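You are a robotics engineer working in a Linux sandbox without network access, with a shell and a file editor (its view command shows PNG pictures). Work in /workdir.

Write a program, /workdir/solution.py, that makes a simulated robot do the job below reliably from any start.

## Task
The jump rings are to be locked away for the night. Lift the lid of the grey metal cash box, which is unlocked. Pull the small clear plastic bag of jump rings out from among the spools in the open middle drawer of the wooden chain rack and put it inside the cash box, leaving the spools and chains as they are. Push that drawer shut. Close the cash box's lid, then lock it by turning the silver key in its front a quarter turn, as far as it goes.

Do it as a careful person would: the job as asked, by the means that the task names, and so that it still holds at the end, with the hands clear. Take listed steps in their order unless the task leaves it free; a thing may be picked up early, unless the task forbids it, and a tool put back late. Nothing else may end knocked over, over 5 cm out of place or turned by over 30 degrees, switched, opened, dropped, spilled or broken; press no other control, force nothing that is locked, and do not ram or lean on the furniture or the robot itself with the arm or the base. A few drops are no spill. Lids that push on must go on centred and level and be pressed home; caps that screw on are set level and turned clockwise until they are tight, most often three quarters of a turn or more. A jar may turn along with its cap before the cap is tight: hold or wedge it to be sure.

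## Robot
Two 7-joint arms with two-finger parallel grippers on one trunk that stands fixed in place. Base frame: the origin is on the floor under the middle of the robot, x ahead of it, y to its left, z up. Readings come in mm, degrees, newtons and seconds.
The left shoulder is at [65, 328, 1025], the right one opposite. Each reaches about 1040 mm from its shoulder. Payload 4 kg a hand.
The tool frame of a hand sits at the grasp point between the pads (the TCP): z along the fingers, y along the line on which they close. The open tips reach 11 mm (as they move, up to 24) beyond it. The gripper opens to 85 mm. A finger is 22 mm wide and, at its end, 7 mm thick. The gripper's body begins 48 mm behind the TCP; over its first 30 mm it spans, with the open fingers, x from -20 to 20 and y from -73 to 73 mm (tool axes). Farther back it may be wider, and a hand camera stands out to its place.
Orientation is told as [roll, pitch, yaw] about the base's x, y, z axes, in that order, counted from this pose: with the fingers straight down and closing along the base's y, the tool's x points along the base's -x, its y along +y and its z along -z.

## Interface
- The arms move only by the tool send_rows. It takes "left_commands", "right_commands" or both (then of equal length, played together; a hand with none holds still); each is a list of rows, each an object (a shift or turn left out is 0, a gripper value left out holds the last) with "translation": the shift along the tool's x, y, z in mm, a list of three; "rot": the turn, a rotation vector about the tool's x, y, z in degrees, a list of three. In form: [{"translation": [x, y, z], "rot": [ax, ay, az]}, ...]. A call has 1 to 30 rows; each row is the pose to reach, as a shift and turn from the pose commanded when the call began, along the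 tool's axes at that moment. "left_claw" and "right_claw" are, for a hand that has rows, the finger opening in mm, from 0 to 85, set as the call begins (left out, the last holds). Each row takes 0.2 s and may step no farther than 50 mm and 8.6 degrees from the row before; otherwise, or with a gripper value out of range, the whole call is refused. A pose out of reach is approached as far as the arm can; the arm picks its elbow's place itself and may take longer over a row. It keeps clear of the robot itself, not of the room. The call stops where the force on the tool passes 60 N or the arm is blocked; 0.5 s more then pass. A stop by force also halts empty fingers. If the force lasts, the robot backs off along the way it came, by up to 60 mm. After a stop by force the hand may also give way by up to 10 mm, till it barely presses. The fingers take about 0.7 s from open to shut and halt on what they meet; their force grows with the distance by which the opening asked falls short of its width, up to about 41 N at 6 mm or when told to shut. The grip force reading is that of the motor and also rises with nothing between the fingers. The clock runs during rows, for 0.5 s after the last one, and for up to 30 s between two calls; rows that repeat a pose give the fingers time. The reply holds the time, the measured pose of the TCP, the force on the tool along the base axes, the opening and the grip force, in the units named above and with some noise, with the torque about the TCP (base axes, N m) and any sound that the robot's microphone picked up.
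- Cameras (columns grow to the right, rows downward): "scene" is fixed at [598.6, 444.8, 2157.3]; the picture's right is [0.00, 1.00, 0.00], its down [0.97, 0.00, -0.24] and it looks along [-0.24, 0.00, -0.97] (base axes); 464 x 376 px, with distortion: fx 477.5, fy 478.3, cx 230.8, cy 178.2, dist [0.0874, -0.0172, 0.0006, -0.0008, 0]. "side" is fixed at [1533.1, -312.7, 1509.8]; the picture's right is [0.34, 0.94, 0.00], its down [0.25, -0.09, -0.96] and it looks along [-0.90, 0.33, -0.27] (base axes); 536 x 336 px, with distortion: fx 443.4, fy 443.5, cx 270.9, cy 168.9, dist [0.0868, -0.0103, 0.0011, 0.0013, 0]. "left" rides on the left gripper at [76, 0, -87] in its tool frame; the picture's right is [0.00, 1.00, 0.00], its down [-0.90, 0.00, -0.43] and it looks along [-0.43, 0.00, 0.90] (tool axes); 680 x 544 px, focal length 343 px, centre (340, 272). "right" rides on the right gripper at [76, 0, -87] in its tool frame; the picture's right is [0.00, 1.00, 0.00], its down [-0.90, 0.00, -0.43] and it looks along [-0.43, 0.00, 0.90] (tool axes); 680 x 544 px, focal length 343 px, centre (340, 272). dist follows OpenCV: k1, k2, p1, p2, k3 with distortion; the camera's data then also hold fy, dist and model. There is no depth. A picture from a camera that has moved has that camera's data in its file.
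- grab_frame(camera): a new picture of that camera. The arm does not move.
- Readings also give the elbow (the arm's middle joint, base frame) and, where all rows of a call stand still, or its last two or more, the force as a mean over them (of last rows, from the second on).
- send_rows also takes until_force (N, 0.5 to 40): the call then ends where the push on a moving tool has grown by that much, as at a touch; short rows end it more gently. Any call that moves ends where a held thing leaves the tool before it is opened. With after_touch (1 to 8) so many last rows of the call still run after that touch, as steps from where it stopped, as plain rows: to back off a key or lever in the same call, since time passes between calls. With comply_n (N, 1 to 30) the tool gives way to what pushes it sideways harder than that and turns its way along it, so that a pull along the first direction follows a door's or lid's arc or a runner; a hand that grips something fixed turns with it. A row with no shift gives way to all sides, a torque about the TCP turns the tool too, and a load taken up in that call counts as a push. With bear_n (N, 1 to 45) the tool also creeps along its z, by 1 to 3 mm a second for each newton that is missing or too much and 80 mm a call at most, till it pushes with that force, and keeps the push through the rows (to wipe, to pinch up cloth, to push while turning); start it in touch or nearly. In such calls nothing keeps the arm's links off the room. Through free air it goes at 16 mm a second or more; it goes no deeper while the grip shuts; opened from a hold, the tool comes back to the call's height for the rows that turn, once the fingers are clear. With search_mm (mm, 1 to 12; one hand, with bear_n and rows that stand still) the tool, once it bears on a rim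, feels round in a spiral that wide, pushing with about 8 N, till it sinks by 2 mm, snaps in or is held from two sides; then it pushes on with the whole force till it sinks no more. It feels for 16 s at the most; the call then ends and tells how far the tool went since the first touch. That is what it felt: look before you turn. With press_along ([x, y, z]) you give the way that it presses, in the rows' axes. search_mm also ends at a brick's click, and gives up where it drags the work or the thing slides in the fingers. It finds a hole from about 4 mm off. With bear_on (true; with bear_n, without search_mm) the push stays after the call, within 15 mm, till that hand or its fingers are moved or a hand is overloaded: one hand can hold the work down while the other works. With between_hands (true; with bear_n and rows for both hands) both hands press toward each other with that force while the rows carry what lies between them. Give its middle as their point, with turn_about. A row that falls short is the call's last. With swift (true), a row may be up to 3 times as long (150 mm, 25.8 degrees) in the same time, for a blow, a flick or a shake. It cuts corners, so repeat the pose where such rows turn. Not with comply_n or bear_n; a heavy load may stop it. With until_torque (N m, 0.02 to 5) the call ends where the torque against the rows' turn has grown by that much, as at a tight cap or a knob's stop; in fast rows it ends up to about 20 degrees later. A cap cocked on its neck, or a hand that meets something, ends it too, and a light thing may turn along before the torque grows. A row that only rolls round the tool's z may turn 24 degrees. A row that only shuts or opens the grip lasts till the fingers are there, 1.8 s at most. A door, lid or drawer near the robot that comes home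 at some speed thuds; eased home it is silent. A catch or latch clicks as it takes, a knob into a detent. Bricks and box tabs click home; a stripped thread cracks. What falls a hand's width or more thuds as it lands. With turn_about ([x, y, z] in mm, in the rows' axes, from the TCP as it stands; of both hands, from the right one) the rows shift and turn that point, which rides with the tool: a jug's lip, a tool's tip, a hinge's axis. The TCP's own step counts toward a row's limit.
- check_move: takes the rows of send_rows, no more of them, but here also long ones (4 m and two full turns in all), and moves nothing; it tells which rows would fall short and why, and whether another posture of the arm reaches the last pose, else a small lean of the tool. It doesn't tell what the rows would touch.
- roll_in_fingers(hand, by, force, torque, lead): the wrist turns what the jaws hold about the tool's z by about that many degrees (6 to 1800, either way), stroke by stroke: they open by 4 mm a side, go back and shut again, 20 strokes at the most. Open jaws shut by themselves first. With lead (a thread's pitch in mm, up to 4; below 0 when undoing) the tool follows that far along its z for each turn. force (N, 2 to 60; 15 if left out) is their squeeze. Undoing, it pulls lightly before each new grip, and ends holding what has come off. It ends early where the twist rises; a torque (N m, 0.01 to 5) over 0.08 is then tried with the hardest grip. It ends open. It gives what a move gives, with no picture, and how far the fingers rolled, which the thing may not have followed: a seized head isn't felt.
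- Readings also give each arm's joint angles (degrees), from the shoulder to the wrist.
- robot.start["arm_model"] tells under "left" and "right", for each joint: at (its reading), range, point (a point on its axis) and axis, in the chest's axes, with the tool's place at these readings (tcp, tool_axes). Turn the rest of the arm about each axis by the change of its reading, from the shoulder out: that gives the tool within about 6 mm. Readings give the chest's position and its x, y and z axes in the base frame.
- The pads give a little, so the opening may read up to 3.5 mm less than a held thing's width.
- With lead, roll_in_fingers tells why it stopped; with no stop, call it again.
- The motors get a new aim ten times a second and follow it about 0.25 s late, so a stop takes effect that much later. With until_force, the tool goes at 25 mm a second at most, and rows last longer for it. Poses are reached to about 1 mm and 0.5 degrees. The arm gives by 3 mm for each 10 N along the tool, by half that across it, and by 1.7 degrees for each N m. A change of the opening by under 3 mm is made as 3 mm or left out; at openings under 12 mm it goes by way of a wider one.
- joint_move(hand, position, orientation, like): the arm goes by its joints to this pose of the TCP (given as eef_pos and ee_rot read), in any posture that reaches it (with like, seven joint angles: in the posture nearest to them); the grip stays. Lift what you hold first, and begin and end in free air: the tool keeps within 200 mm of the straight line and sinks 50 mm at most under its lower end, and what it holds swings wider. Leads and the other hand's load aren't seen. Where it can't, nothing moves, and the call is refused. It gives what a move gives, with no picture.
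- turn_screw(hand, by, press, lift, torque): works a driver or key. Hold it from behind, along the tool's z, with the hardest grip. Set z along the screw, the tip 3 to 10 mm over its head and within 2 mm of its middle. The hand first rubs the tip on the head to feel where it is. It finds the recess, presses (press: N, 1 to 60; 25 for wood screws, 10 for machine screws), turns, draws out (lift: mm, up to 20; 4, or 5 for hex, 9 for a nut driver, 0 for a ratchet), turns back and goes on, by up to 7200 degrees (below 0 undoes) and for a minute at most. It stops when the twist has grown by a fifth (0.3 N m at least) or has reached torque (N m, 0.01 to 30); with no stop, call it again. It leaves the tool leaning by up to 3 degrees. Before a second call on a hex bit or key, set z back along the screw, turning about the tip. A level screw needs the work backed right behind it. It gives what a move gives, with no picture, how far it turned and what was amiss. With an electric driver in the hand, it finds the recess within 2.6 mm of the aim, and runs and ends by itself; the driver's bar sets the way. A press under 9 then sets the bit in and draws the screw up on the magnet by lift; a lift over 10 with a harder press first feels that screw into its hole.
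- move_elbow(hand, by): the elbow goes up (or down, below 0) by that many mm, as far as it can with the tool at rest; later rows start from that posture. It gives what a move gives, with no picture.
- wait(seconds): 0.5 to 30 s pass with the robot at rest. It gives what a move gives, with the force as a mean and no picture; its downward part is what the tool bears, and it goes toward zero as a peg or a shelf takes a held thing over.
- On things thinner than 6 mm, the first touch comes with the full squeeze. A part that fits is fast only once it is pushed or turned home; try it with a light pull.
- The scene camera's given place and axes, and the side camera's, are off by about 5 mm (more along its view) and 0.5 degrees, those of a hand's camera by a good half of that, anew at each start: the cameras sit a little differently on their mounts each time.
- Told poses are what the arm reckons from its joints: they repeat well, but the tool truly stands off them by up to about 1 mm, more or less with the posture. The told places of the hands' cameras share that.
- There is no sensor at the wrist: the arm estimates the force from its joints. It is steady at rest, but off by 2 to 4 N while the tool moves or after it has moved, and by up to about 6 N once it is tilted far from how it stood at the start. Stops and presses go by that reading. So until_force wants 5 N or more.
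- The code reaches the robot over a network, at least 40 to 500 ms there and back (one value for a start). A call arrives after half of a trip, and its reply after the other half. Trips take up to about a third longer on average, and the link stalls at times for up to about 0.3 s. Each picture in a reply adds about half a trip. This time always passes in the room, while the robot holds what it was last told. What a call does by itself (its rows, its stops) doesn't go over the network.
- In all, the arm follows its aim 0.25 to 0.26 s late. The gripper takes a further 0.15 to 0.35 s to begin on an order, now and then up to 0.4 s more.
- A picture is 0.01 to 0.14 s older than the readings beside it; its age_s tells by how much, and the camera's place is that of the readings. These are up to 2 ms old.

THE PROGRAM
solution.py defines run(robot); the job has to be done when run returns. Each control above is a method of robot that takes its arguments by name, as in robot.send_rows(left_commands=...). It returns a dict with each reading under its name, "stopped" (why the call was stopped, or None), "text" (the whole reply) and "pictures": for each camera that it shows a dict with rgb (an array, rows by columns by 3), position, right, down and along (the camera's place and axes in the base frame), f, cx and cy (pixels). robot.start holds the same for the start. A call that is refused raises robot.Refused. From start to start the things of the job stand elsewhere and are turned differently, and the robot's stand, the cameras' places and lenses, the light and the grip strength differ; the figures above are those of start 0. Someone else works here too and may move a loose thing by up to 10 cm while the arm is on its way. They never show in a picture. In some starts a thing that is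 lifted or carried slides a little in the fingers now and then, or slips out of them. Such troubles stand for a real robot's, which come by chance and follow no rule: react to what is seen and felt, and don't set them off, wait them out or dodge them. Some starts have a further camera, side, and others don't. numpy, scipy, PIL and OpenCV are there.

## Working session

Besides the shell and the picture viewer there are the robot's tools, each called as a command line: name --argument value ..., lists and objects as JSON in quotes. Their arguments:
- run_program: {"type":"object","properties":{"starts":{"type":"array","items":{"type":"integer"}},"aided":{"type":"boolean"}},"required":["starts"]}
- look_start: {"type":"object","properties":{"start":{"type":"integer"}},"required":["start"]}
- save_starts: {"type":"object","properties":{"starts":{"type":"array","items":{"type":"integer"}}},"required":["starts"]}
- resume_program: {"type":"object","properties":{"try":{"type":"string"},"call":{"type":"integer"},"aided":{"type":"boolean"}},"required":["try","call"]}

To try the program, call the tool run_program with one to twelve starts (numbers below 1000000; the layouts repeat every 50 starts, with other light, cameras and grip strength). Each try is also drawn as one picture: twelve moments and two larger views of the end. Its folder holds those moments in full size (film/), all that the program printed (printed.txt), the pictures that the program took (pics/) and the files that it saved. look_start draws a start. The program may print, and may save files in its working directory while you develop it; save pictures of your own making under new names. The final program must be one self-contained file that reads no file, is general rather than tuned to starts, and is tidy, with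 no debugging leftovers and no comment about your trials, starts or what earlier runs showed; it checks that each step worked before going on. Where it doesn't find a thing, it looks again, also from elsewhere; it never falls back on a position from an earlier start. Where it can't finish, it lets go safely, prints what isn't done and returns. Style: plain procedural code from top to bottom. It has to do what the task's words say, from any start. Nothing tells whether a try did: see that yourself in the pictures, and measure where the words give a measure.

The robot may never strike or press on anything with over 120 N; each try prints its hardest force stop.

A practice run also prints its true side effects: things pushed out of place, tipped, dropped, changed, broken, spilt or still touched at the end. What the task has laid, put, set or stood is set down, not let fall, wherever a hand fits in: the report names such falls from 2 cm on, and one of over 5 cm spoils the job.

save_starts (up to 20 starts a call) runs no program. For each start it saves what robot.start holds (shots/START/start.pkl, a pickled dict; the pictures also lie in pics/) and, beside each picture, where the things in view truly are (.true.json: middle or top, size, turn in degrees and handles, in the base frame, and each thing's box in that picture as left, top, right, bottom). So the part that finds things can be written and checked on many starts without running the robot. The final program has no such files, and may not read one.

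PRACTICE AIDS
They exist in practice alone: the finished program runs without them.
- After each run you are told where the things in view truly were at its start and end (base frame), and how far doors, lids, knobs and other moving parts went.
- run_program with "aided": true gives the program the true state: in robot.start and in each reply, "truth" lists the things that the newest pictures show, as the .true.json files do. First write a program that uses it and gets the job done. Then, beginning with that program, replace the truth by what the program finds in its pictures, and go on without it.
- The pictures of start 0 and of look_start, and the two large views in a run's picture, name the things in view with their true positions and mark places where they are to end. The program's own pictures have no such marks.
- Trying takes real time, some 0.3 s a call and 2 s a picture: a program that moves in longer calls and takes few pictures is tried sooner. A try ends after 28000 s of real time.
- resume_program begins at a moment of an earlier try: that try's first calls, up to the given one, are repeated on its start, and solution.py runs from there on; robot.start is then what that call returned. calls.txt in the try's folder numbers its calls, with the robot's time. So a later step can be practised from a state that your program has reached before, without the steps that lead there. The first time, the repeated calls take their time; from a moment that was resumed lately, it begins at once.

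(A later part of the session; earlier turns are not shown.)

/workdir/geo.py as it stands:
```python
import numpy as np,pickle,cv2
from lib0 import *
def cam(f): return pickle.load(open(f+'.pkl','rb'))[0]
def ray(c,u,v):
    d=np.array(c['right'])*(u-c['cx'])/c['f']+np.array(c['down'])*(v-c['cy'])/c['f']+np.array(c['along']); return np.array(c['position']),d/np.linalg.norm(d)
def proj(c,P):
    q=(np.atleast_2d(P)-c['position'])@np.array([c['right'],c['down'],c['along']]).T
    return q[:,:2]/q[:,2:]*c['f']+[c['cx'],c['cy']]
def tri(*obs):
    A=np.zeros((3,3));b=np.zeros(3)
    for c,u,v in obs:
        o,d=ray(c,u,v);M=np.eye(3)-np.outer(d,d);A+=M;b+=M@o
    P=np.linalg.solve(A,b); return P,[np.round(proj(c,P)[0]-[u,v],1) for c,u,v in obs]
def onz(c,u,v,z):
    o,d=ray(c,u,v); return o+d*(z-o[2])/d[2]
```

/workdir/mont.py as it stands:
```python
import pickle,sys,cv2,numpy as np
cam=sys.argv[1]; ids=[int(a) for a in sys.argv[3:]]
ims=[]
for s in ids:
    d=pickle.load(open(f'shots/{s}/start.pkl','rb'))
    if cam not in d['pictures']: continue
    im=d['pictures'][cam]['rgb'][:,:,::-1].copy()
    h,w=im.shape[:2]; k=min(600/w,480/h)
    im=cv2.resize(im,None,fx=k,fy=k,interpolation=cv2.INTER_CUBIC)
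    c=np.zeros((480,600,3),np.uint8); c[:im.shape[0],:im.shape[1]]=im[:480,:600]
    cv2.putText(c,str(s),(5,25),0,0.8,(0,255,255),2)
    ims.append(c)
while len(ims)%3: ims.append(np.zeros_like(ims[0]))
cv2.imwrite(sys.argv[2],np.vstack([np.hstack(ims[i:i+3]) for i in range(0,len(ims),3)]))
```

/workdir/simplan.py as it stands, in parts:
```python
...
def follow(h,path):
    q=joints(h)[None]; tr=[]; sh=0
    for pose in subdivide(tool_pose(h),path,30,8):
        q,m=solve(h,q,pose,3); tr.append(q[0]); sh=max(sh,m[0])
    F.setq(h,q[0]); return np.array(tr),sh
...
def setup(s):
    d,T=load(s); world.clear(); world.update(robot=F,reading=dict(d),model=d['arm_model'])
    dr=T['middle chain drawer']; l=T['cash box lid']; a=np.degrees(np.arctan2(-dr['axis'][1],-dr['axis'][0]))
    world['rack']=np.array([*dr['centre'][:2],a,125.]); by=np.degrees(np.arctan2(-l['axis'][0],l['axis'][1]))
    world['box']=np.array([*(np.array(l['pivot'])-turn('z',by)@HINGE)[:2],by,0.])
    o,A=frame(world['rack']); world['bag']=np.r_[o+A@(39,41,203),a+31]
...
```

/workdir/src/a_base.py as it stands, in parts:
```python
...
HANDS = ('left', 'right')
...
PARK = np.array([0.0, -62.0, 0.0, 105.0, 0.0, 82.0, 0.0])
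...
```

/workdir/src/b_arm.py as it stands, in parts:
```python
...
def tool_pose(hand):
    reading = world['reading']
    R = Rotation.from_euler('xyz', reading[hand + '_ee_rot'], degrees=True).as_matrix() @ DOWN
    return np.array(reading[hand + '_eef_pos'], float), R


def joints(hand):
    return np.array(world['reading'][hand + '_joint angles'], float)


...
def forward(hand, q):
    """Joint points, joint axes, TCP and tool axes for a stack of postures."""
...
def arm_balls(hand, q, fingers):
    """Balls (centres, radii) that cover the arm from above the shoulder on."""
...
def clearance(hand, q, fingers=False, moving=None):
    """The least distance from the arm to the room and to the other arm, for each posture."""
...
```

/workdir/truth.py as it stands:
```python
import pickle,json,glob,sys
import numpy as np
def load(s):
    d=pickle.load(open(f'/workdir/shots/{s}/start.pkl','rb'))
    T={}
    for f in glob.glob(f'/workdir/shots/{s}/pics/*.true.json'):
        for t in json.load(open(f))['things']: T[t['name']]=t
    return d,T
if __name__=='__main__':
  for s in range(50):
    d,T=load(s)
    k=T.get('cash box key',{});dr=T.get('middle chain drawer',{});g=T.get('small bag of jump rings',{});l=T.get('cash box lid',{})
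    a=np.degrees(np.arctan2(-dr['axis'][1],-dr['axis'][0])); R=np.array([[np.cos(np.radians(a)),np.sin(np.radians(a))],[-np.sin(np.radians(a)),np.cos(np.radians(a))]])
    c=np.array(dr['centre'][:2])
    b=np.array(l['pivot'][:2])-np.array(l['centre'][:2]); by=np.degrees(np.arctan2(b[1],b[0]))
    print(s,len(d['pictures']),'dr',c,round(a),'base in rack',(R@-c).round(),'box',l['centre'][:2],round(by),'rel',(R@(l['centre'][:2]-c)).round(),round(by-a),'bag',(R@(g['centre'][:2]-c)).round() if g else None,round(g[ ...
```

```bash
cd /workdir; cat > t1.py <<'E'
import sys; sys.argv=['x']
exec(open('simplan.py').read().split("if __name__")[0])
seen=set()
for s in range(50):
    setup(s)
    for h in HANDS:
        key=(h,)+tuple((joints(h)/15).round())
        follow(h,[(tool_pose(h)[0]+(-80,0,80),tool_pose(h)[1])])
        line=np.linspace(joints(h),PARK,9); P,_,p,R=forward(h,line)
        if key in seen: continue
        seen.add(key); c,r=arm_balls(h,line,True)
        print(s,h,joints(h),'tcp y',p[:,1],'x',p[:,0],'maxy',(np.abs(c[...,1])+r).max().round(),'miny',(np.abs(c[...,1])-r).min().round(),'room',clearance(h,line,True).min().round())
E
python t1.py
```

```text
0 left [100. -33.  46.  86.  26. 116. 132.] tcp y [336. 355. 369. 379. 382. 378. 367. 350. 329.] x [293. 280. 262. 241. 218. 196. 177. 162. 157.] maxy 646.0 miny 254.0 room 80.0
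0 right [  96.   23.  138.   86.  -17.  111. -142.] tcp y [-335. -367. -386. -397. -401. -401. -392. -369. -329.] x [293. 312. 315. 310. 296. 273. 238. 196. 157.] maxy 593.0 miny 103.0 room 54.0
1 left [ -75.   32. -129.   84.   27.  115.  134.] tcp y [335. 296. 274. 263. 261. 265. 275. 295. 328.] x [294. 299. 296. 286. 273. 253. 226. 192. 156.] maxy 600.0 miny 66.0 room 32.0
1 right [ 90. -27.  47.  86.  21. 112. 142.] tcp y [-335. -352. -366. -375. -378. -375. -366. -350. -329.] x [293. 282. 266. 247. 225. 203. 183. 166. 156.] maxy 613.0 miny 254.0 room 114.0
2 left [ -86.  -21.  -49.   84.  -16.  109. -147.] tcp y [335. 317. 303. 293. 288. 288. 296. 309. 329.] x [294. 284. 270. 252. 231. 209. 188. 169. 156.] maxy 410.0 miny 76.0 room 34.0
2 right [ 72. -20.  45.  86.  14. 108. 156.] tcp y [-334. -349. -361. -368. -371. -369. -361. -347. -329.] x [293. 283. 268. 251. 231. 210. 189. 170. 156.] maxy 561.0 miny 254.0 room 114.0
3 right [ 72. -20.  45.  86.  15. 108. 155.] tcp y [-335. -349. -361. -368. -371. -369. -361. -347. -329.] x [293. 283. 268. 251. 231. 210. 189. 171. 157.] maxy 561.0 miny 254.0 room 114.0
4 left [ -81.  -19.  -48.   84.  -15.  108. -150.] tcp y [335. 318. 305. 295. 290. 290. 297. 310. 329.] x [293. 284. 270. 253. 233. 211. 189. 171. 157.] maxy 410.0 miny 91.0 room 50.0
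4 right [ -84.  -20.  -49.   84.  -16.  109. -148.] tcp y [-335. -318. -304. -294. -289. -289. -296. -310. -329.] x [293. 284. 270. 252. 232. 210. 188. 170. 157.] maxy 410.0 miny 82.0 room 40.0
7 left [102. -33.  46.  86.  26. 116. 131.] tcp y [336. 355. 370. 379. 382. 378. 367. 350. 329.] x [294. 280. 261. 240. 217. 195. 176. 162. 156.] maxy 650.0 miny 254.0 room 114.0
8 left [ -98.   20. -126.   84.   17.  108.  155.] tcp y [336. 307. 289. 278. 272. 270. 277. 295. 329.] x [293. 307. 308. 301. 286. 262. 230. 192. 156.] maxy 523.0 miny 78.0 room 32.0
10 right [ -89.   24. -126.   84.   21.  110.  148.] tcp y [-335. -303. -284. -273. -268. -269. -276. -295. -329.] x [294. 305. 305. 297. 282. 260. 229. 192. 156.] maxy 553.0 miny 77.0 room 34.0
15 left [ 89. -27.  47.  86.  21. 111. 143.] tcp y [335. 352. 366. 374. 378. 375. 366. 350. 329.] x [294. 282. 267. 248. 226. 204. 184. 167. 156.] maxy 609.0 miny 254.0 room 114.0
25 left [ -93.   22. -126.   84.   19.  109.  151.] tcp y [336. 306. 286. 276. 270. 270. 277. 295. 329.] x [293. 306. 306. 298. 283. 261. 229. 192. 156.] maxy 541.0 miny 79.0 room 34.0
44 left [ 92. -28.  47.  86.  22. 112. 141.] tcp y [336. 353. 367. 376. 379. 376. 366. 350. 328.] x [294. 282. 266. 246. 224. 202. 182. 166. 156.] maxy 619.0 miny 253.0 room 114.0
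46 left [ -94.   22. -126.   84.   19.  109.  151.] tcp y [336. 305. 286. 275. 270. 269. 276. 295. 329.] x [293. 306. 307. 299. 285. 262. 230. 193. 157.] maxy 539.0 miny 79.0 room 34.0
```

```bash
cd /workdir; python - <<'E'
from geo import *
from truth import load
d,T=load(2); c=d['pictures']['left']; print(T['middle chain drawer']['centre'])
for u,v in((510,115),(600,135),(675,150),(520,140),(450,215)): print(onz(c,u,v,0).round(),onz(c,u,v,50).round())
d,T=load(14); print(d['left_joint angles'],d['left_elbow'])
E
python mont.py scene v/a.png 14 25 34 2 0 12
```

```text
[521.0, 359.0, 1106.0]
[316. 885.   0.] [315. 862.  50.]
[ 376. 1195.    0.] [ 373. 1160.   50.]
[ 423. 1463.    0.] [ 418. 1417.   50.]
[392. 934.   0.] [388. 910.  50.]
[648. 737.   0.] [633. 721.  50.]
[110.3, -34.6, 65.7, 92.8, 31.8, 101.2, 137.8] [150.0, 547.0, 1374.2]
```

View /workdir/v/a.png

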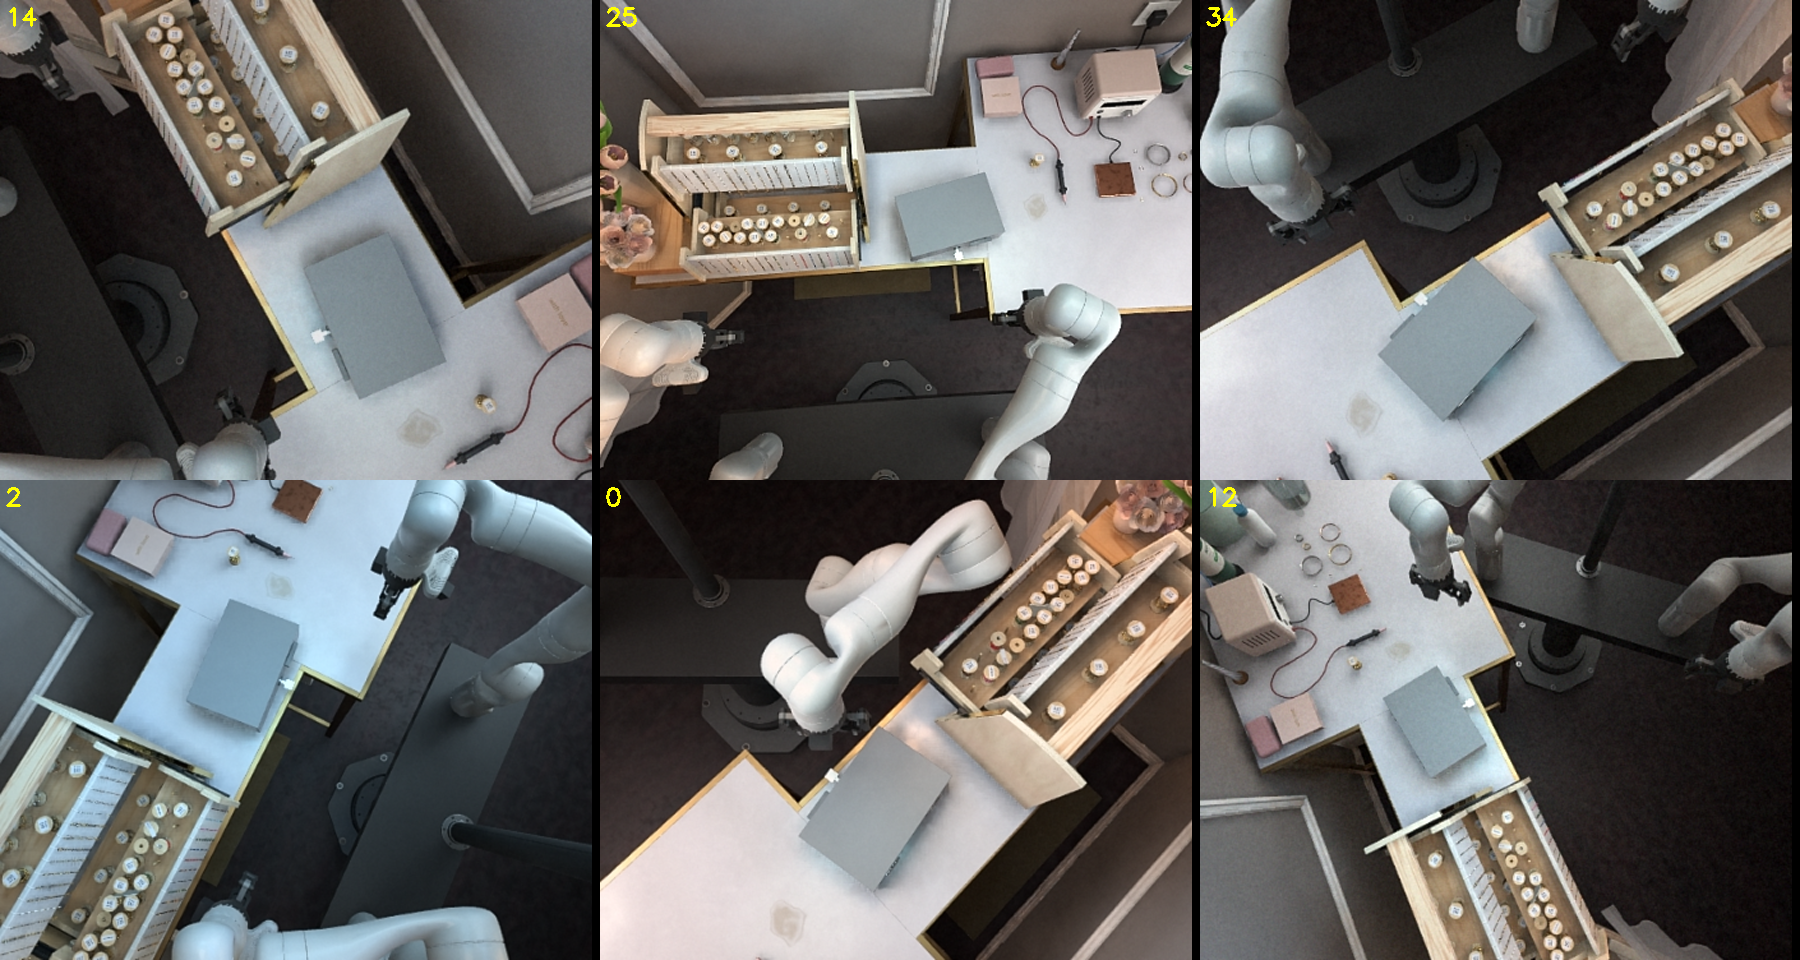

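run_program --starts '[1]' --aided true

```text
start 1: the program ran to its end; ended at 203 s after 100 calls; force stops 0; side effects: none; picture: runs/007_start1/film.png
truly, at the start (base frame, mm): cash box lid middle [590.0, -75.0, 1016.0], turned to -0.0 degrees (shut 0.0, open 105.0); small bag of jump rings middle [560.0, 400.0, 1111.0], turned 31.0 degrees; middle chain drawer middle [521.0, 359.0, 1106.0], slid to 125.0 (shut 0.0, open 125.0); cash box key middle [501.0, -81.0, 969.0], turned to 90.0 degrees (shut 0.0, open 90.0); gold paperclip chain middle [480.0, 335.0, 1127.0]; green enamel chain middle [480.0, 354.0, 1126.0]; rainbow enamel chain middle [480.0, 315.0, 1127.0]; gold figaro chain middle [480.0, 373.0, 1125.0]; red enamel chain middle [480.0, 295.0, 1125.0]; gold rolo chain middle [479.0, 393.0, 1124.0]; blue enamel chain middle [479.0, 275.0, 1124.0]; green bead chain middle [479.0, 255.0, 1123.0]; gold wheat chain middle [480.0, 415.0, 1127.0]; right looped gold chain middle [482.0, 294.0, 1064.0]; left looped gold chain middle [482.0, 418.0, 1062.0]; turquoise bead chain middle [480.0, 217.0, 1125.0]
truly, at the end (base frame, mm): cash box lid middle [589.0, -75.0, 1016.0], turned to -0.0 degrees (shut 0.0, open 105.0); small bag of jump rings middle [604.0, -111.0, 943.0], turned 9.0 degrees; middle chain drawer middle [646.0, 359.0, 1106.0], slid to 0.0 (shut 0.0, open 125.0); cash box key middle [499.0, -84.0, 974.0], turned to -0.0 degrees (shut 0.0, open 90.0)
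truly, parts that move: cash box lid turns from 0 (shut) to 105 (open) degrees: -0 at the start, -0 to 105 on the way, -0 at the end; middle chain drawer slides from 0 (shut) to 125 (open) mm: 125 at the start, -0 to 125 on the way, 0 at the end; cash box key turns from 0 (shut) to 90 (open) degrees: 90 at the start, -0 to 90 on the way, -0 at the end; top chain drawer slides from 0 (shut) to 125 (open) mm: 0 at the start, 0 to 0 on the way, 0 at the end
 31  12  -8 100  15  51 -39]  dq 0 
   LOOK 26_right_boxkey key 90.0 box [508.  -84.    6.5  -0. ] rack [521. 359.  -0.   0.] bag [604.0, -111.0, 943.0] 9.0 90 [943.0, 944.0]
 81 s r t173 [479.1 -87.1 986.6] F [-1.1  0.9  1.2] w 33.9 q [ 30  16  -7 103  17  45 -41]  dq 0 
 82 s r t174 [479.2 -86.9 986.5] F [-1.1  0.6  1.4] w 22.1 q [ 30  16  -7 103  17  45 -41]  dq 0 
 83 s r t178 [480.  -97.5 982.7] F [-3.4  3.5 -0.1] w 22.1 q [-27  22 -40 119 -55  30  36]  dq 2 
   LOOK 27_right_boxturned key 49.0 box [508.  -83.    6.9  -0. ] rack [521. 359.  -0.   0.] bag [603.0, -111.0, 943.0] 9.0 90 [943.0, 944.0]
 85 s r t180 [480.2 -98.5 982.8] F [-2.7  3.3 -1.1] w 29.7 q [-27  22 -40 119 -55  30  36]  dq 0 
 86 s r t181 [ 439.5 -144.7 1105.2] F [-1.9  1.5 -2. ] w 29.7 q [-22  -1 -34 103 -22  56  -2]  dq 1 
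PLAN <lambda> right (30,) [ 54.   6.  -3.  99.  33.  66. -59.]
 87 j r t186 [ 408.4  -70.  1096.5] F [-1.1  0.5  0.1] w 29.7 q [ 49   6  -9  99  34  66 -60]  dq 6 
 88 s r t187 [ 408.4  -70.  1096.6] F [-1.1  0.7  0. ] w 29.7 q [ 49   6  -9  99  34  66 -60]  dq 0 
   LOOK 28_right_boxkeyhover key 49.0 box [508.  -83.    6.8  -0. ] rack [521. 359.  -0.   0.] bag [604.0, -111.0, 943.0] 9.0 90 [943.0, 944.0]
 90 s r t188 [ 455.8  -71.6 1012.7] F [-2.2 -1.6  0.4] w 29.7 q [ 54  20  -2 101  43  62 -65]  dq 4 
   LOOK 29_right_boxkey key 49.0 box [508.  -83.    6.8  -0. ] rack [521. 359.  -0.   0.] bag [604.0, -111.0, 943.0] 9.0 90 [943.0, 944.0]
 92 s r t190 [477.6 -82.3 981.4] F [-1.7  1.2  1.3] w 29.7 q [ 52  22  -1 104  46  56 -67]  dq 0 
 93 s r t191 [478.  -81.7 981.1] F [-2.4  0.7  1.5] w 2.8 q [ 52  22  -1 103  46  56 -67]  dq 0 
 94 s r t195 [478.6 -87.4 982.3] F [-2.6  2.7  0.8] w 3.6 q [ 35  12  -4 114  29  30 -54]  dq 1 
   LOOK 30_right_boxturned key -0.0 box [508.  -83.    6.9  -0. ] rack [521. 359.  -0.   0.] bag [604.0, -111.0, 943.0] 9.0 90 [943.0, 944.0]
 96 s r t196 [478.8 -87.5 983.7] F [-1.7  0.7  0.1] w 19.9 q [ 34  12  -4 114  29  29 -54]  dq 1 
 97 s r t198 [ 411.4  -97.5 1098.6] F [-1.7  1.3  0.5] w 19.9 q [ 36  -2  -9 106  21  53 -49]  dq 0 
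PLAN <lambda> right (0, 45) [ 56.  -8.  -0. 104.  39.  58. -62.]
 98 j r t200 [ 416.1  -93.6 1193.9] F [-3.3  0.3  1.1] w 19.9 q [ 53  -8  -3 103  38  58 -62]  dq 3 
   LOOK 31_right_boxover key -0.0 box [508.  -83.    6.8  -0. ] rack [521. 359.  -0.   0.] bag [604.0, -111.0, 943.0] 9.0 90 [943.0, 944.0]
100 j r t203 [ 156.2 -328.7 1274.2] F [-3.   1.4  1.6] w 19.9 q [ 43 -54 -21 105  29  95 -49]  dq 49
```

```bash
cd /workdir; cut -c1-230 runs/007_start1/printed.txt | sed 's/rack \[[^]]*\]//' | head -100
```

```text
  1 s l t1 [ 293.4  336.  1209.3] F [ 0.5 -0.4 -2.1] w 85.1 q [ -78   30 -128   84   26  113  137]  dq 3 
  2 j l t12 [ 156.4  328.1 1275. ] F [-2. -2. -1.] w 85.1 q [ 42 -54 -21 104  29  95 -48]  dq 48 
  3 s r t13 [ 293.5 -335.2 1209. ] F [-1.2  0.5  0.1] w 85.1 q [ 90 -28  47  86  22 112 142]  dq 1 
  4 j r t23 [ 155.9 -329.  1274.3] F [-1.4  0.   0.5] w 85.1 q [ 43 -54 -20 104  29  95 -48]  dq 48 
   LOOK 01_scene_survey key 90.0 box [510. -84.   7.  -0.]  bag [560.0, 400.0, 1111.0] 31.0 3 [1080.0, 1143.0]
   LOOK 02_side_survey key 90.0 box [510. -84.   7.  -0.]  bag [560.0, 400.0, 1111.0] 31.0 3 [1080.0, 1143.0]
   LOOK 03_left_survey key 90.0 box [510. -84.   7.  -0.]  bag [560.0, 400.0, 1111.0] 31.0 3 [1080.0, 1143.0]
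   LOOK 04_right_survey key 90.0 box [510. -84.   7.  -0.]  bag [560.0, 400.0, 1111.0] 31.0 3 [1080.0, 1143.0]
PLAN <lambda> right (0, 45) [ 55.  -8.  -0. 104.  39.  58. -62.]
  9 j r t28 [ 417.7  -95.4 1193.1] F [-2.5 -1.1  0.7] w 85.1 q [ 52  -8  -3 104  38  58 -62]  dq 3 
   LOOK 05_right_boxover key 90.0 box [510. -84.   7.  -0.]  bag [560.0, 400.0, 1111.0] 31.0 3 [1080.0, 1143.0]
PLAN lift_path left (62,) [68. 33. -5. 68. 54. 75. -2.]
 11 j r t31 [ 155.9 -329.2 1274.6] F [-2.8  0.4  1.1] w 85.1 q [ 43 -54 -20 104  29  95 -49]  dq 49 
 12 j l t34 [ 442.7  158.5 1338.8] F [-2.1 -0.5 -1.1] w 85.1 q [ 41 -18  -2  93  31  56 -25]  dq 1 
 13 j l t37 [ 474.1 -148.9 1117.7] F [-0.4 -1.7 -1.4] w 85.1 q [67 33 -6 68 55 75 -2]  dq 1 
 14 s l t39 [ 495.  -146.  1028.7] F [-0.7 -2.4  0.6] w 50.4 q [ 66  38  -5  77  58  65 -12]  dq 0 
   LOOK 06_left_boxlip key 90.0 box [510. -84.   7.  -0.]  bag [560.0, 400.0, 1111.0] 31.0 3 [1080.0, 1143.0]
 16 s l t40 [ 515.2 -143.8 1021.1] F [-1.5  0.3 -1.4] w 50.4 q [ 64  39  -4  76  58  64 -11]  dq 1 
 17 s l t47 [ 679.2 -125.  1199.6] F [-1.7 -1.2  0.5] w 50.4 q [54 43 -2 45 59 67 17]  dq 1 
 18 s l t49 [ 578.8 -135.5 1215.6] F [ 0.2 -0.1 -1.7] w 50.4 q [63 35 -1 56 62 72  8]  dq 0 
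PLAN <lambda> left (0, 45) [ 62.  23. -17.  68.  52.  86. -87.]
 19 j l t55 [ 418.2  -95.2 1193.3] F [-0.4 -1.8 -2.1] w 50.4 q [ 64  23 -15  68  50  86 -86]  dq 2 
   LOOK 07_left_boxover key 90.0 box [510. -84.   7. 105.]  bag [560.0, 400.0, 1111.0] 31.0 3 [1080.0, 1143.0]
PLAN <lambda> left (0, 45) [ -7. -24.   3.  97.  -6.  63.  10.]
 21 j l t58 [ 492.   151.8 1259. ] F [-0.9 -0.8 -2.3] w 50.4 q [ 29   0  -7  79  22  72 -38]  dq 1 
 22 j l t62 [ 404.4  358.9 1281.8] F [ 0.4 -2.9 -0.8] w 50.4 q [ -6 -24   3  97  -6  63  10]  dq 1 
   LOOK 08_left_rackover key 90.0 box [510. -84.   7. 105.]  bag [560.0, 400.0, 1111.0] 31.0 3 [1080.0, 1143.0]
PLAN pinch_path left (30, -10, 15, 0) [  2.   4.  -3.  73.  18.  78. -36.]
 24 j l t65 [ 528.2  380.2 1244.3] F [ 1.3 -2.3  0. ] w 50.4 q [  1   4  -4  73  18  78 -36]  dq 1 
 25 s l t66 [ 528.1  380.2 1244.2] F [ 1.3 -2.3 -0.1] w 22.4 q [  1   4  -4  73  18  78 -36]  dq 0 
   LOOK 09_left_rackhover key 90.0 box [510. -84.   7. 105.]  bag [560.0, 400.0, 1111.0] 31.0 3 [1080.0, 1143.0]
 27 s l t68 [ 544.8  391.5 1183.9] F [-1.5 -1.7 -1.4] w 22.4 q [  0   5  -3  83  18  67 -37]  dq 0 
   LOOK 10_left_racknear key 90.0 box [510. -84.   7. 105.]  bag [560.0, 400.0, 1111.0] 31.0 3 [1080.0, 1143.0]
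 29 s l t70 [ 549.8  392.7 1153.3] F [-0.7 -1.4 -0.6] w 22.4 q [  0   6  -3  88  19  62 -40]  dq 1 
   LOOK 11_left_rackat key 90.0 box [510. -84.   7. 105.]  bag [560.0, 400.0, 1111.0] 31.0 3 [1080.0, 1143.0]
 31 s l t72 [ 550.1  391.9 1153.7] F [ 0.  -1.   0.5] w 0.8 q [  0   6  -3  88  19  62 -40]  dq 0 
 32 s l t74 [ 550.4  393.9 1209.8] F [ 0.8 -1.5 -2.3] w 0.8 q [  0   6  -3  77  18  72 -36]  dq 0 
 33 s l t76 [ 527.5  380.  1279.2] F [ 1.5 -2.1 -1.6] w 0.8 q [  2   5  -4  66  18  84 -34]  dq 0 
   LOOK 12_left_racklifted key 90.0 box [510. -84.   7. 105.]  bag [538.0, 387.0, 1237.0] 31.0 0 [1205.0, 1268.0]
PLAN lay_path left (30, -45, 5, (95, -45)) [ 34.  16.   1.  82. -16.  38. -63.]
 35 j l t80 [ 425.1  202.9 1520.7] F [-1.4 -0.9 -3.4] w 0.8 q [ 17 -13  -4  55   5  77 -48]  dq 2 
 36 j l t82 [ 572.2  -63.9 1162.8] F [-0.4 -2.2 -0.4] w 0.8 q [ 33  16   0  82 -16  37 -63]  dq 1 
   LOOK 13_left_boxlay key 90.0 box [510. -84.   7. 105.]  bag [586.0, -93.0, 1132.0] 19.0 50 [1105.0, 1159.0]
 38 s l t84 [ 596.9  -88.8 1027.5] F [-1.2 -0.8 -0.2] w 0.8 q [ 31  27  -5  92 -20  17 -56]  dq 0 
 39 s l t86 [ 596.3  -89.4 1003.3] F [ 0.2 -1.6 -0.6] w 0.8 q [ 29  29  -7  94 -21  13 -55]  dq 0 
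   LOOK 14_left_boxlaid key 90.0 box [510. -84.   7. 105.]  bag [610.0, -118.0, 973.0] 19.0 50 [946.0, 1000.0]
 41 s l t88 [ 596.4  -89.6 1003.3] F [ 0.4 -1.4 -0.7] w 12.0 q [ 29  29  -7  94 -21  13 -55]  dq 0 
 42 s l t89 [ 596.4  -89.6 1003.3] F [ 0.4 -1.4 -0.6] w 28.0 q [ 29  29  -7  94 -21  13 -55]  dq 0 
 43 s l t90 [ 596.4  -89.6 1003.3] F [ 0.4 -1.3 -0.6] w 44.0 q [ 29  29  -7  94 -21  13 -55]  dq 0 
   LOOK 15_left_boxlet key 90.0 box [510. -84.   7. 105.]  bag [605.0, -111.0, 943.0] 9.0 90 [943.0, 944.0]
 45 s l t93 [ 582.7  -76.4 1136.1] F [-0.2 -2.  -2. ] w 44.0 q [ 34  19   1  83 -16  34 -63]  dq 1 
PLAN <lambda> left (0, 45) [ 62.  23. -17.  68.  52.  86. -87.]
 46 j l t97 [ 417.5  -95.8 1193.4] F [ 0.5 -1.3 -3.5] w 44.0 q [ 63  23 -16  68  51  86 -86]  dq 2 
   LOOK 16_left_boxover key 90.0 box [510. -84.   7. 105.]  bag [605.0, -111.0, 943.0] 9.0 90 [943.0, 944.0]
PLAN push_path left (-1, 0, 50) [ 40. -21. -12. 110.  38.  62.  28.]
 48 j l t102 [ 388.5   62.5 1095. ] F [0.6 0.  0.6] w 44.0 q [ 50   9 -22 104  50  73 -29]  dq 1 
 49 j l t106 [ 377.5  182.1 1220.1] F [ 0.2 -1.6 -2.8] w 44.0 q [ 39 -21 -12 110  38  61  28]  dq 1 
 50 s l t107 [ 432.8  182.  1150.6] F [ 0.5 -1.8 -0.3] w 0.0 q [ 35 -14  -8 119  46  45  21]  dq 1 
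   LOOK 17_left_rackpush key 90.0 box [510. -84.   7. 105.]  bag [605.0, -111.0, 943.0] 9.0 90 [943.0, 944.0]
 52 s l t111 [ 555.5  181.6 1151. ] F [-5.2  0.  -2.8] w 0.0 q [ 30   0   1 108  42  34  33]  dq 1 
 53 s l t113 [ 575.8  181.9 1150.3] F [-6.3 -2.1 -0.7] w 0.0 q [ 29   2   2 105  40  33  37]  dq 1 ['heard: click', "stopped in row 8 (left hand): the force on the tool changed by as much as was asked; the commanded pose now lies 
 54 s l t115 [ 453.1  181.5 1218.5] F [ 0.9 -0.4 -2. ] w 0.0 q [ 34 -14  -7 107  38  52  34]  dq 1 
PLAN <lambda> left (0, 45) [ -5. -17.   3.  89.  -5.  64.   9.]
 55 j l t118 [ 448.8  359.3 1307.9] F [ 0.8 -0.8 -3.2] w 0.0 q [ -5 -17   3  89  -5  64   8]  dq 0 
   LOOK 18_left_rackshut key 90.0 box [510. -84.   7. 105.]  bag [605.0, -111.0, 943.0] 9.0 90 [943.0, 944.0]
PLAN <lambda> left (0, 45) [ 62.  23. -17.  68.  52.  86. -87.]
 57 j l t124 [ 418.5  -95.1 1193. ] F [-0.5  1.5 -0.7] w 0.0 q [ 63  23 -16  67  51  86 -86]  dq 1 
   LOOK 19_left_boxover key 90.0 box [510. -84.   7. 105.]  bag [605.0, -111.0, 943.0] 9.0 90 [943.0, 944.0]
PLAN <lambda> left (170,) [ 48.  41. -28.  48.  82.  79.  10.]
 59 j l t131 [ 636.8 -129.  1236.8] F [ 0.   0.8 -2.4] w 0.0 q [ 49  41 -26  48  80  78  10]  dq 2 
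 60 s l t133 [ 684.2 -122.6 1182.2] F [-2.7  0.2 -1.2] w 33.9 q [ 45  44 -24  51  81  71   6]  dq 1 
   LOOK 20_left_boxrim key 90.0 box [510. -84.   7. 105.]  bag [605.0, -111.0, 943.0] 9.0 90 [943.0, 944.0]
 62 s l t135 [ 723.8 -118.7 1164.4] F [-1.4 -2.1 -1.8] w 33.9 q [ 43  48 -23  47  82  68   8]  dq 1 
 63 s l t136 [ 724.4 -118.5 1166. ] F [ 1.4 -1.9 -0.9] w 15.1 q [ 43  48 -23  47  82  68   8]  dq 0 
 64 s l t140 [ 604.5 -133.1 1150.5] F [0.9 1.3 3. ] w 15.1 q [ 60  52  -6  82 117  90 -45]  dq 1 
   LOOK 21_left_boxpinched key 90.0 box [510.  -84.    7.   64.4]  bag [606.0, -111.0, 943.0] 9.0 90 [943.0, 944.0]
 66 s l t142 [ 604.  -132.9 1149.6] F [ 0.6  1.4 -2. ] w 23.2 q [ 60  52  -6  82 117  90 -45]  dq 0 
 67 s l t143 [ 603.6 -132.9 1150. ] F [ 0.5  2.  -1.6] w 30.0 q [ 60  52  -6  82 117  90 -45]  dq 0 
 68 s l t144 [ 603.2 -133.  1150.1] F [ 0.4  1.9 -1.8] w 44.0 q [ 60  52  -6  82 117  90 -45]  dq 0 
   LOOK 22_left_boxrest key 90.0 box [510.  -84.    7.   58.5]  bag [606.0, -111.0, 943.0] 9.0 90 [943.0, 944.0]
 70 s l t151 [ 541.9 -140.4 1094.4] F [-0.2  0.  -1.2] w 44.5 q [ 51  39 -27  70  74  77  -9]  dq 1 
   LOOK 23_left_boxhalf key 90.0 box [509.  -84.    6.9  27.4]  bag [604.0, -111.0, 943.0] 9.0 90 [943.0, 944.0]
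 72 s l t157 [ 510.4 -144.8 1020.6] F [-0.8  0.3 -0.9] w 44.5 q [ 52  42 -27  76  72  74 -17]  dq 1 
   LOOK 24_left_boxdown key 90.0 box [508.  -84.    6.5  -0. ]  bag [604.0, -111.0, 943.0] 9.0 90 [943.0, 944.0]
 74 s l t159 [ 469.6 -148.9 1115.5] F [-1.8  1.5 -1.4] w 44.0 q [ 56  36 -30  68  68  84  -8]  dq 1 
PLAN <lambda> right (20,) [ 31.   6. -10.  92.  13.  67. -38.]
 75 j l t164 [ 156.7  328.7 1274.6] F [-1.7 -1.3 -1.4] w 44.0 q [ 43 -54 -21 104  29  95 -49]  dq 49 
 76 j r t168 [ 433.9  -92.5 1113.4] F [-2.6 -0.1  1.6] w 85.1 q [ 32   6  -9  92  13  66 -37]  dq 1 
 77 s r t170 [ 433.3  -92.8 1113.3] F [-2.5  0.9  0.5] w 33.9 q [ 32   6  -9  92  13  66 -37]  dq 0 
   LOOK 25_right_boxkeyhover key 90.0 box [508.  -84.    6.5  -0. ]  bag [604.0, -111.0, 943.0] 9.0 90 [943.0, 944.0]
 79 s r t171 [ 465.3  -89.7 1024.8] F [-1.6  2.3  1.1] w 33.9 q [ 31  12  -8 100  15  51 -39]  dq 0 
   LOOK 26_right_boxkey key 90.0 box [508.  -84.    6.5  -0. ]  bag [604.0, -111.0, 943.0] 9.0 90 [943.0, 944.0]
 81 s r t173 [479.1 -87.1 986.6] F [-1.1  0.9  1.2] w 33.9 q [ 30  16  -7 103  17  45 -41]  dq 0 
 82 s r t174 [479.2 -86.9 986.5] F [-1.1  0.6  1.4] w 22.1 q [ 30  16  -7 103  17  45 -41]  dq 0 
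 83 s r t178 [480.  -97.5 982.7] F [-3.4  3.5 -0.1] w 22.1 q [-27  22 -40 119 -55  30  36]  dq 2 
   LOOK 27_right_boxturned key 49.0 box [508.  -83.    6.9  -0. ]  bag [603.0, -111.0, 943.0] 9.0 90 [943.0, 944.0]
 85 s r t180 [480.2 -98.5 982.8] F [-2.7  3.3 -1.1] w 29.7 q [-27  22 -40 119 -55  30  36]  dq 0 
 86 s r t181 [ 439.5 -144.7 1105.2] F [-1.9  1.5 -2. ] w 29.7 q [-22  -1 -34 103 -22  56  -2]  dq 1 
PLAN <lambda> right (30,) [ 54.   6.  -3.  99.  33.  66. -59.]
 87 j r t186 [ 408.4  -70.  1096.5] F [-1.1  0.5  0.1] w 29.7 q [ 49   6  -9  99  34  66 -60]  dq 6 
```

```bash
cd /workdir; sed -i 's/PARK = np.array(.*/PARK = np.array([0.0, -35.0, 0.0, 65.0, 0.0, 95.0, 0.0])/' src/a_base.py; python t1.py | cut -c1-60,165-; cat src/{a_base,b_arm,d_paths,e_job,x_log,y_truth}.py > solution.py
```

```text
0 left [100. -33.  46.  86.  26. 116. 132.] tcp y [336. 346.4.0 room 106.0
0 right [  96.   23.  138.   86.  -17.  111. -142.] tcp y [-axy 539.0 miny 103.0 room 54.0
1 left [ -75.   32. -129.   84.   27.  115.  134.] tcp y [33miny 121.0 room 87.0
1 right [ 90. -27.  47.  86.  21. 112. 142.] tcp y [-335. -3.0 miny 254.0 room 165.0
2 left [ -86.  -21.  -49.   84.  -16.  109. -147.] tcp y [33miny 117.0 room 64.0
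2 right [ 72. -20.  45.  86.  14. 108. 156.] tcp y [-334. -3.0 miny 254.0 room 165.0
3 right [ 72. -20.  45.  86.  15. 108. 155.] tcp y [-335. -3.0 miny 254.0 room 165.0
4 left [ -81.  -19.  -48.   84.  -15.  108. -150.] tcp y [33miny 133.0 room 74.0
4 right [ -84.  -20.  -49.   84.  -16.  109. -148.] tcp y [-axy 410.0 miny 124.0 room 68.0
7 left [102. -33.  46.  86.  26. 116. 131.] tcp y [336. 347.4.0 room 119.0
8 left [ -98.   20. -126.   84.   17.  108.  155.] tcp y [33miny 134.0 room 83.0
10 right [ -89.   24. -126.   84.   21.  110.  148.] tcp y [maxy 553.0 miny 131.0 room 85.0
15 left [ 89. -27.  47.  86.  21. 111. 143.] tcp y [335. 34454.0 room 163.0
25 left [ -93.   22. -126.   84.   19.  109.  151.] tcp y [3 miny 133.0 room 85.0
44 left [ 92. -28.  47.  86.  22. 112. 141.] tcp y [336. 34553.0 room 155.0
46 left [ -94.   22. -126.   84.   19.  109.  151.] tcp y [3 miny 133.0 room 85.0
```

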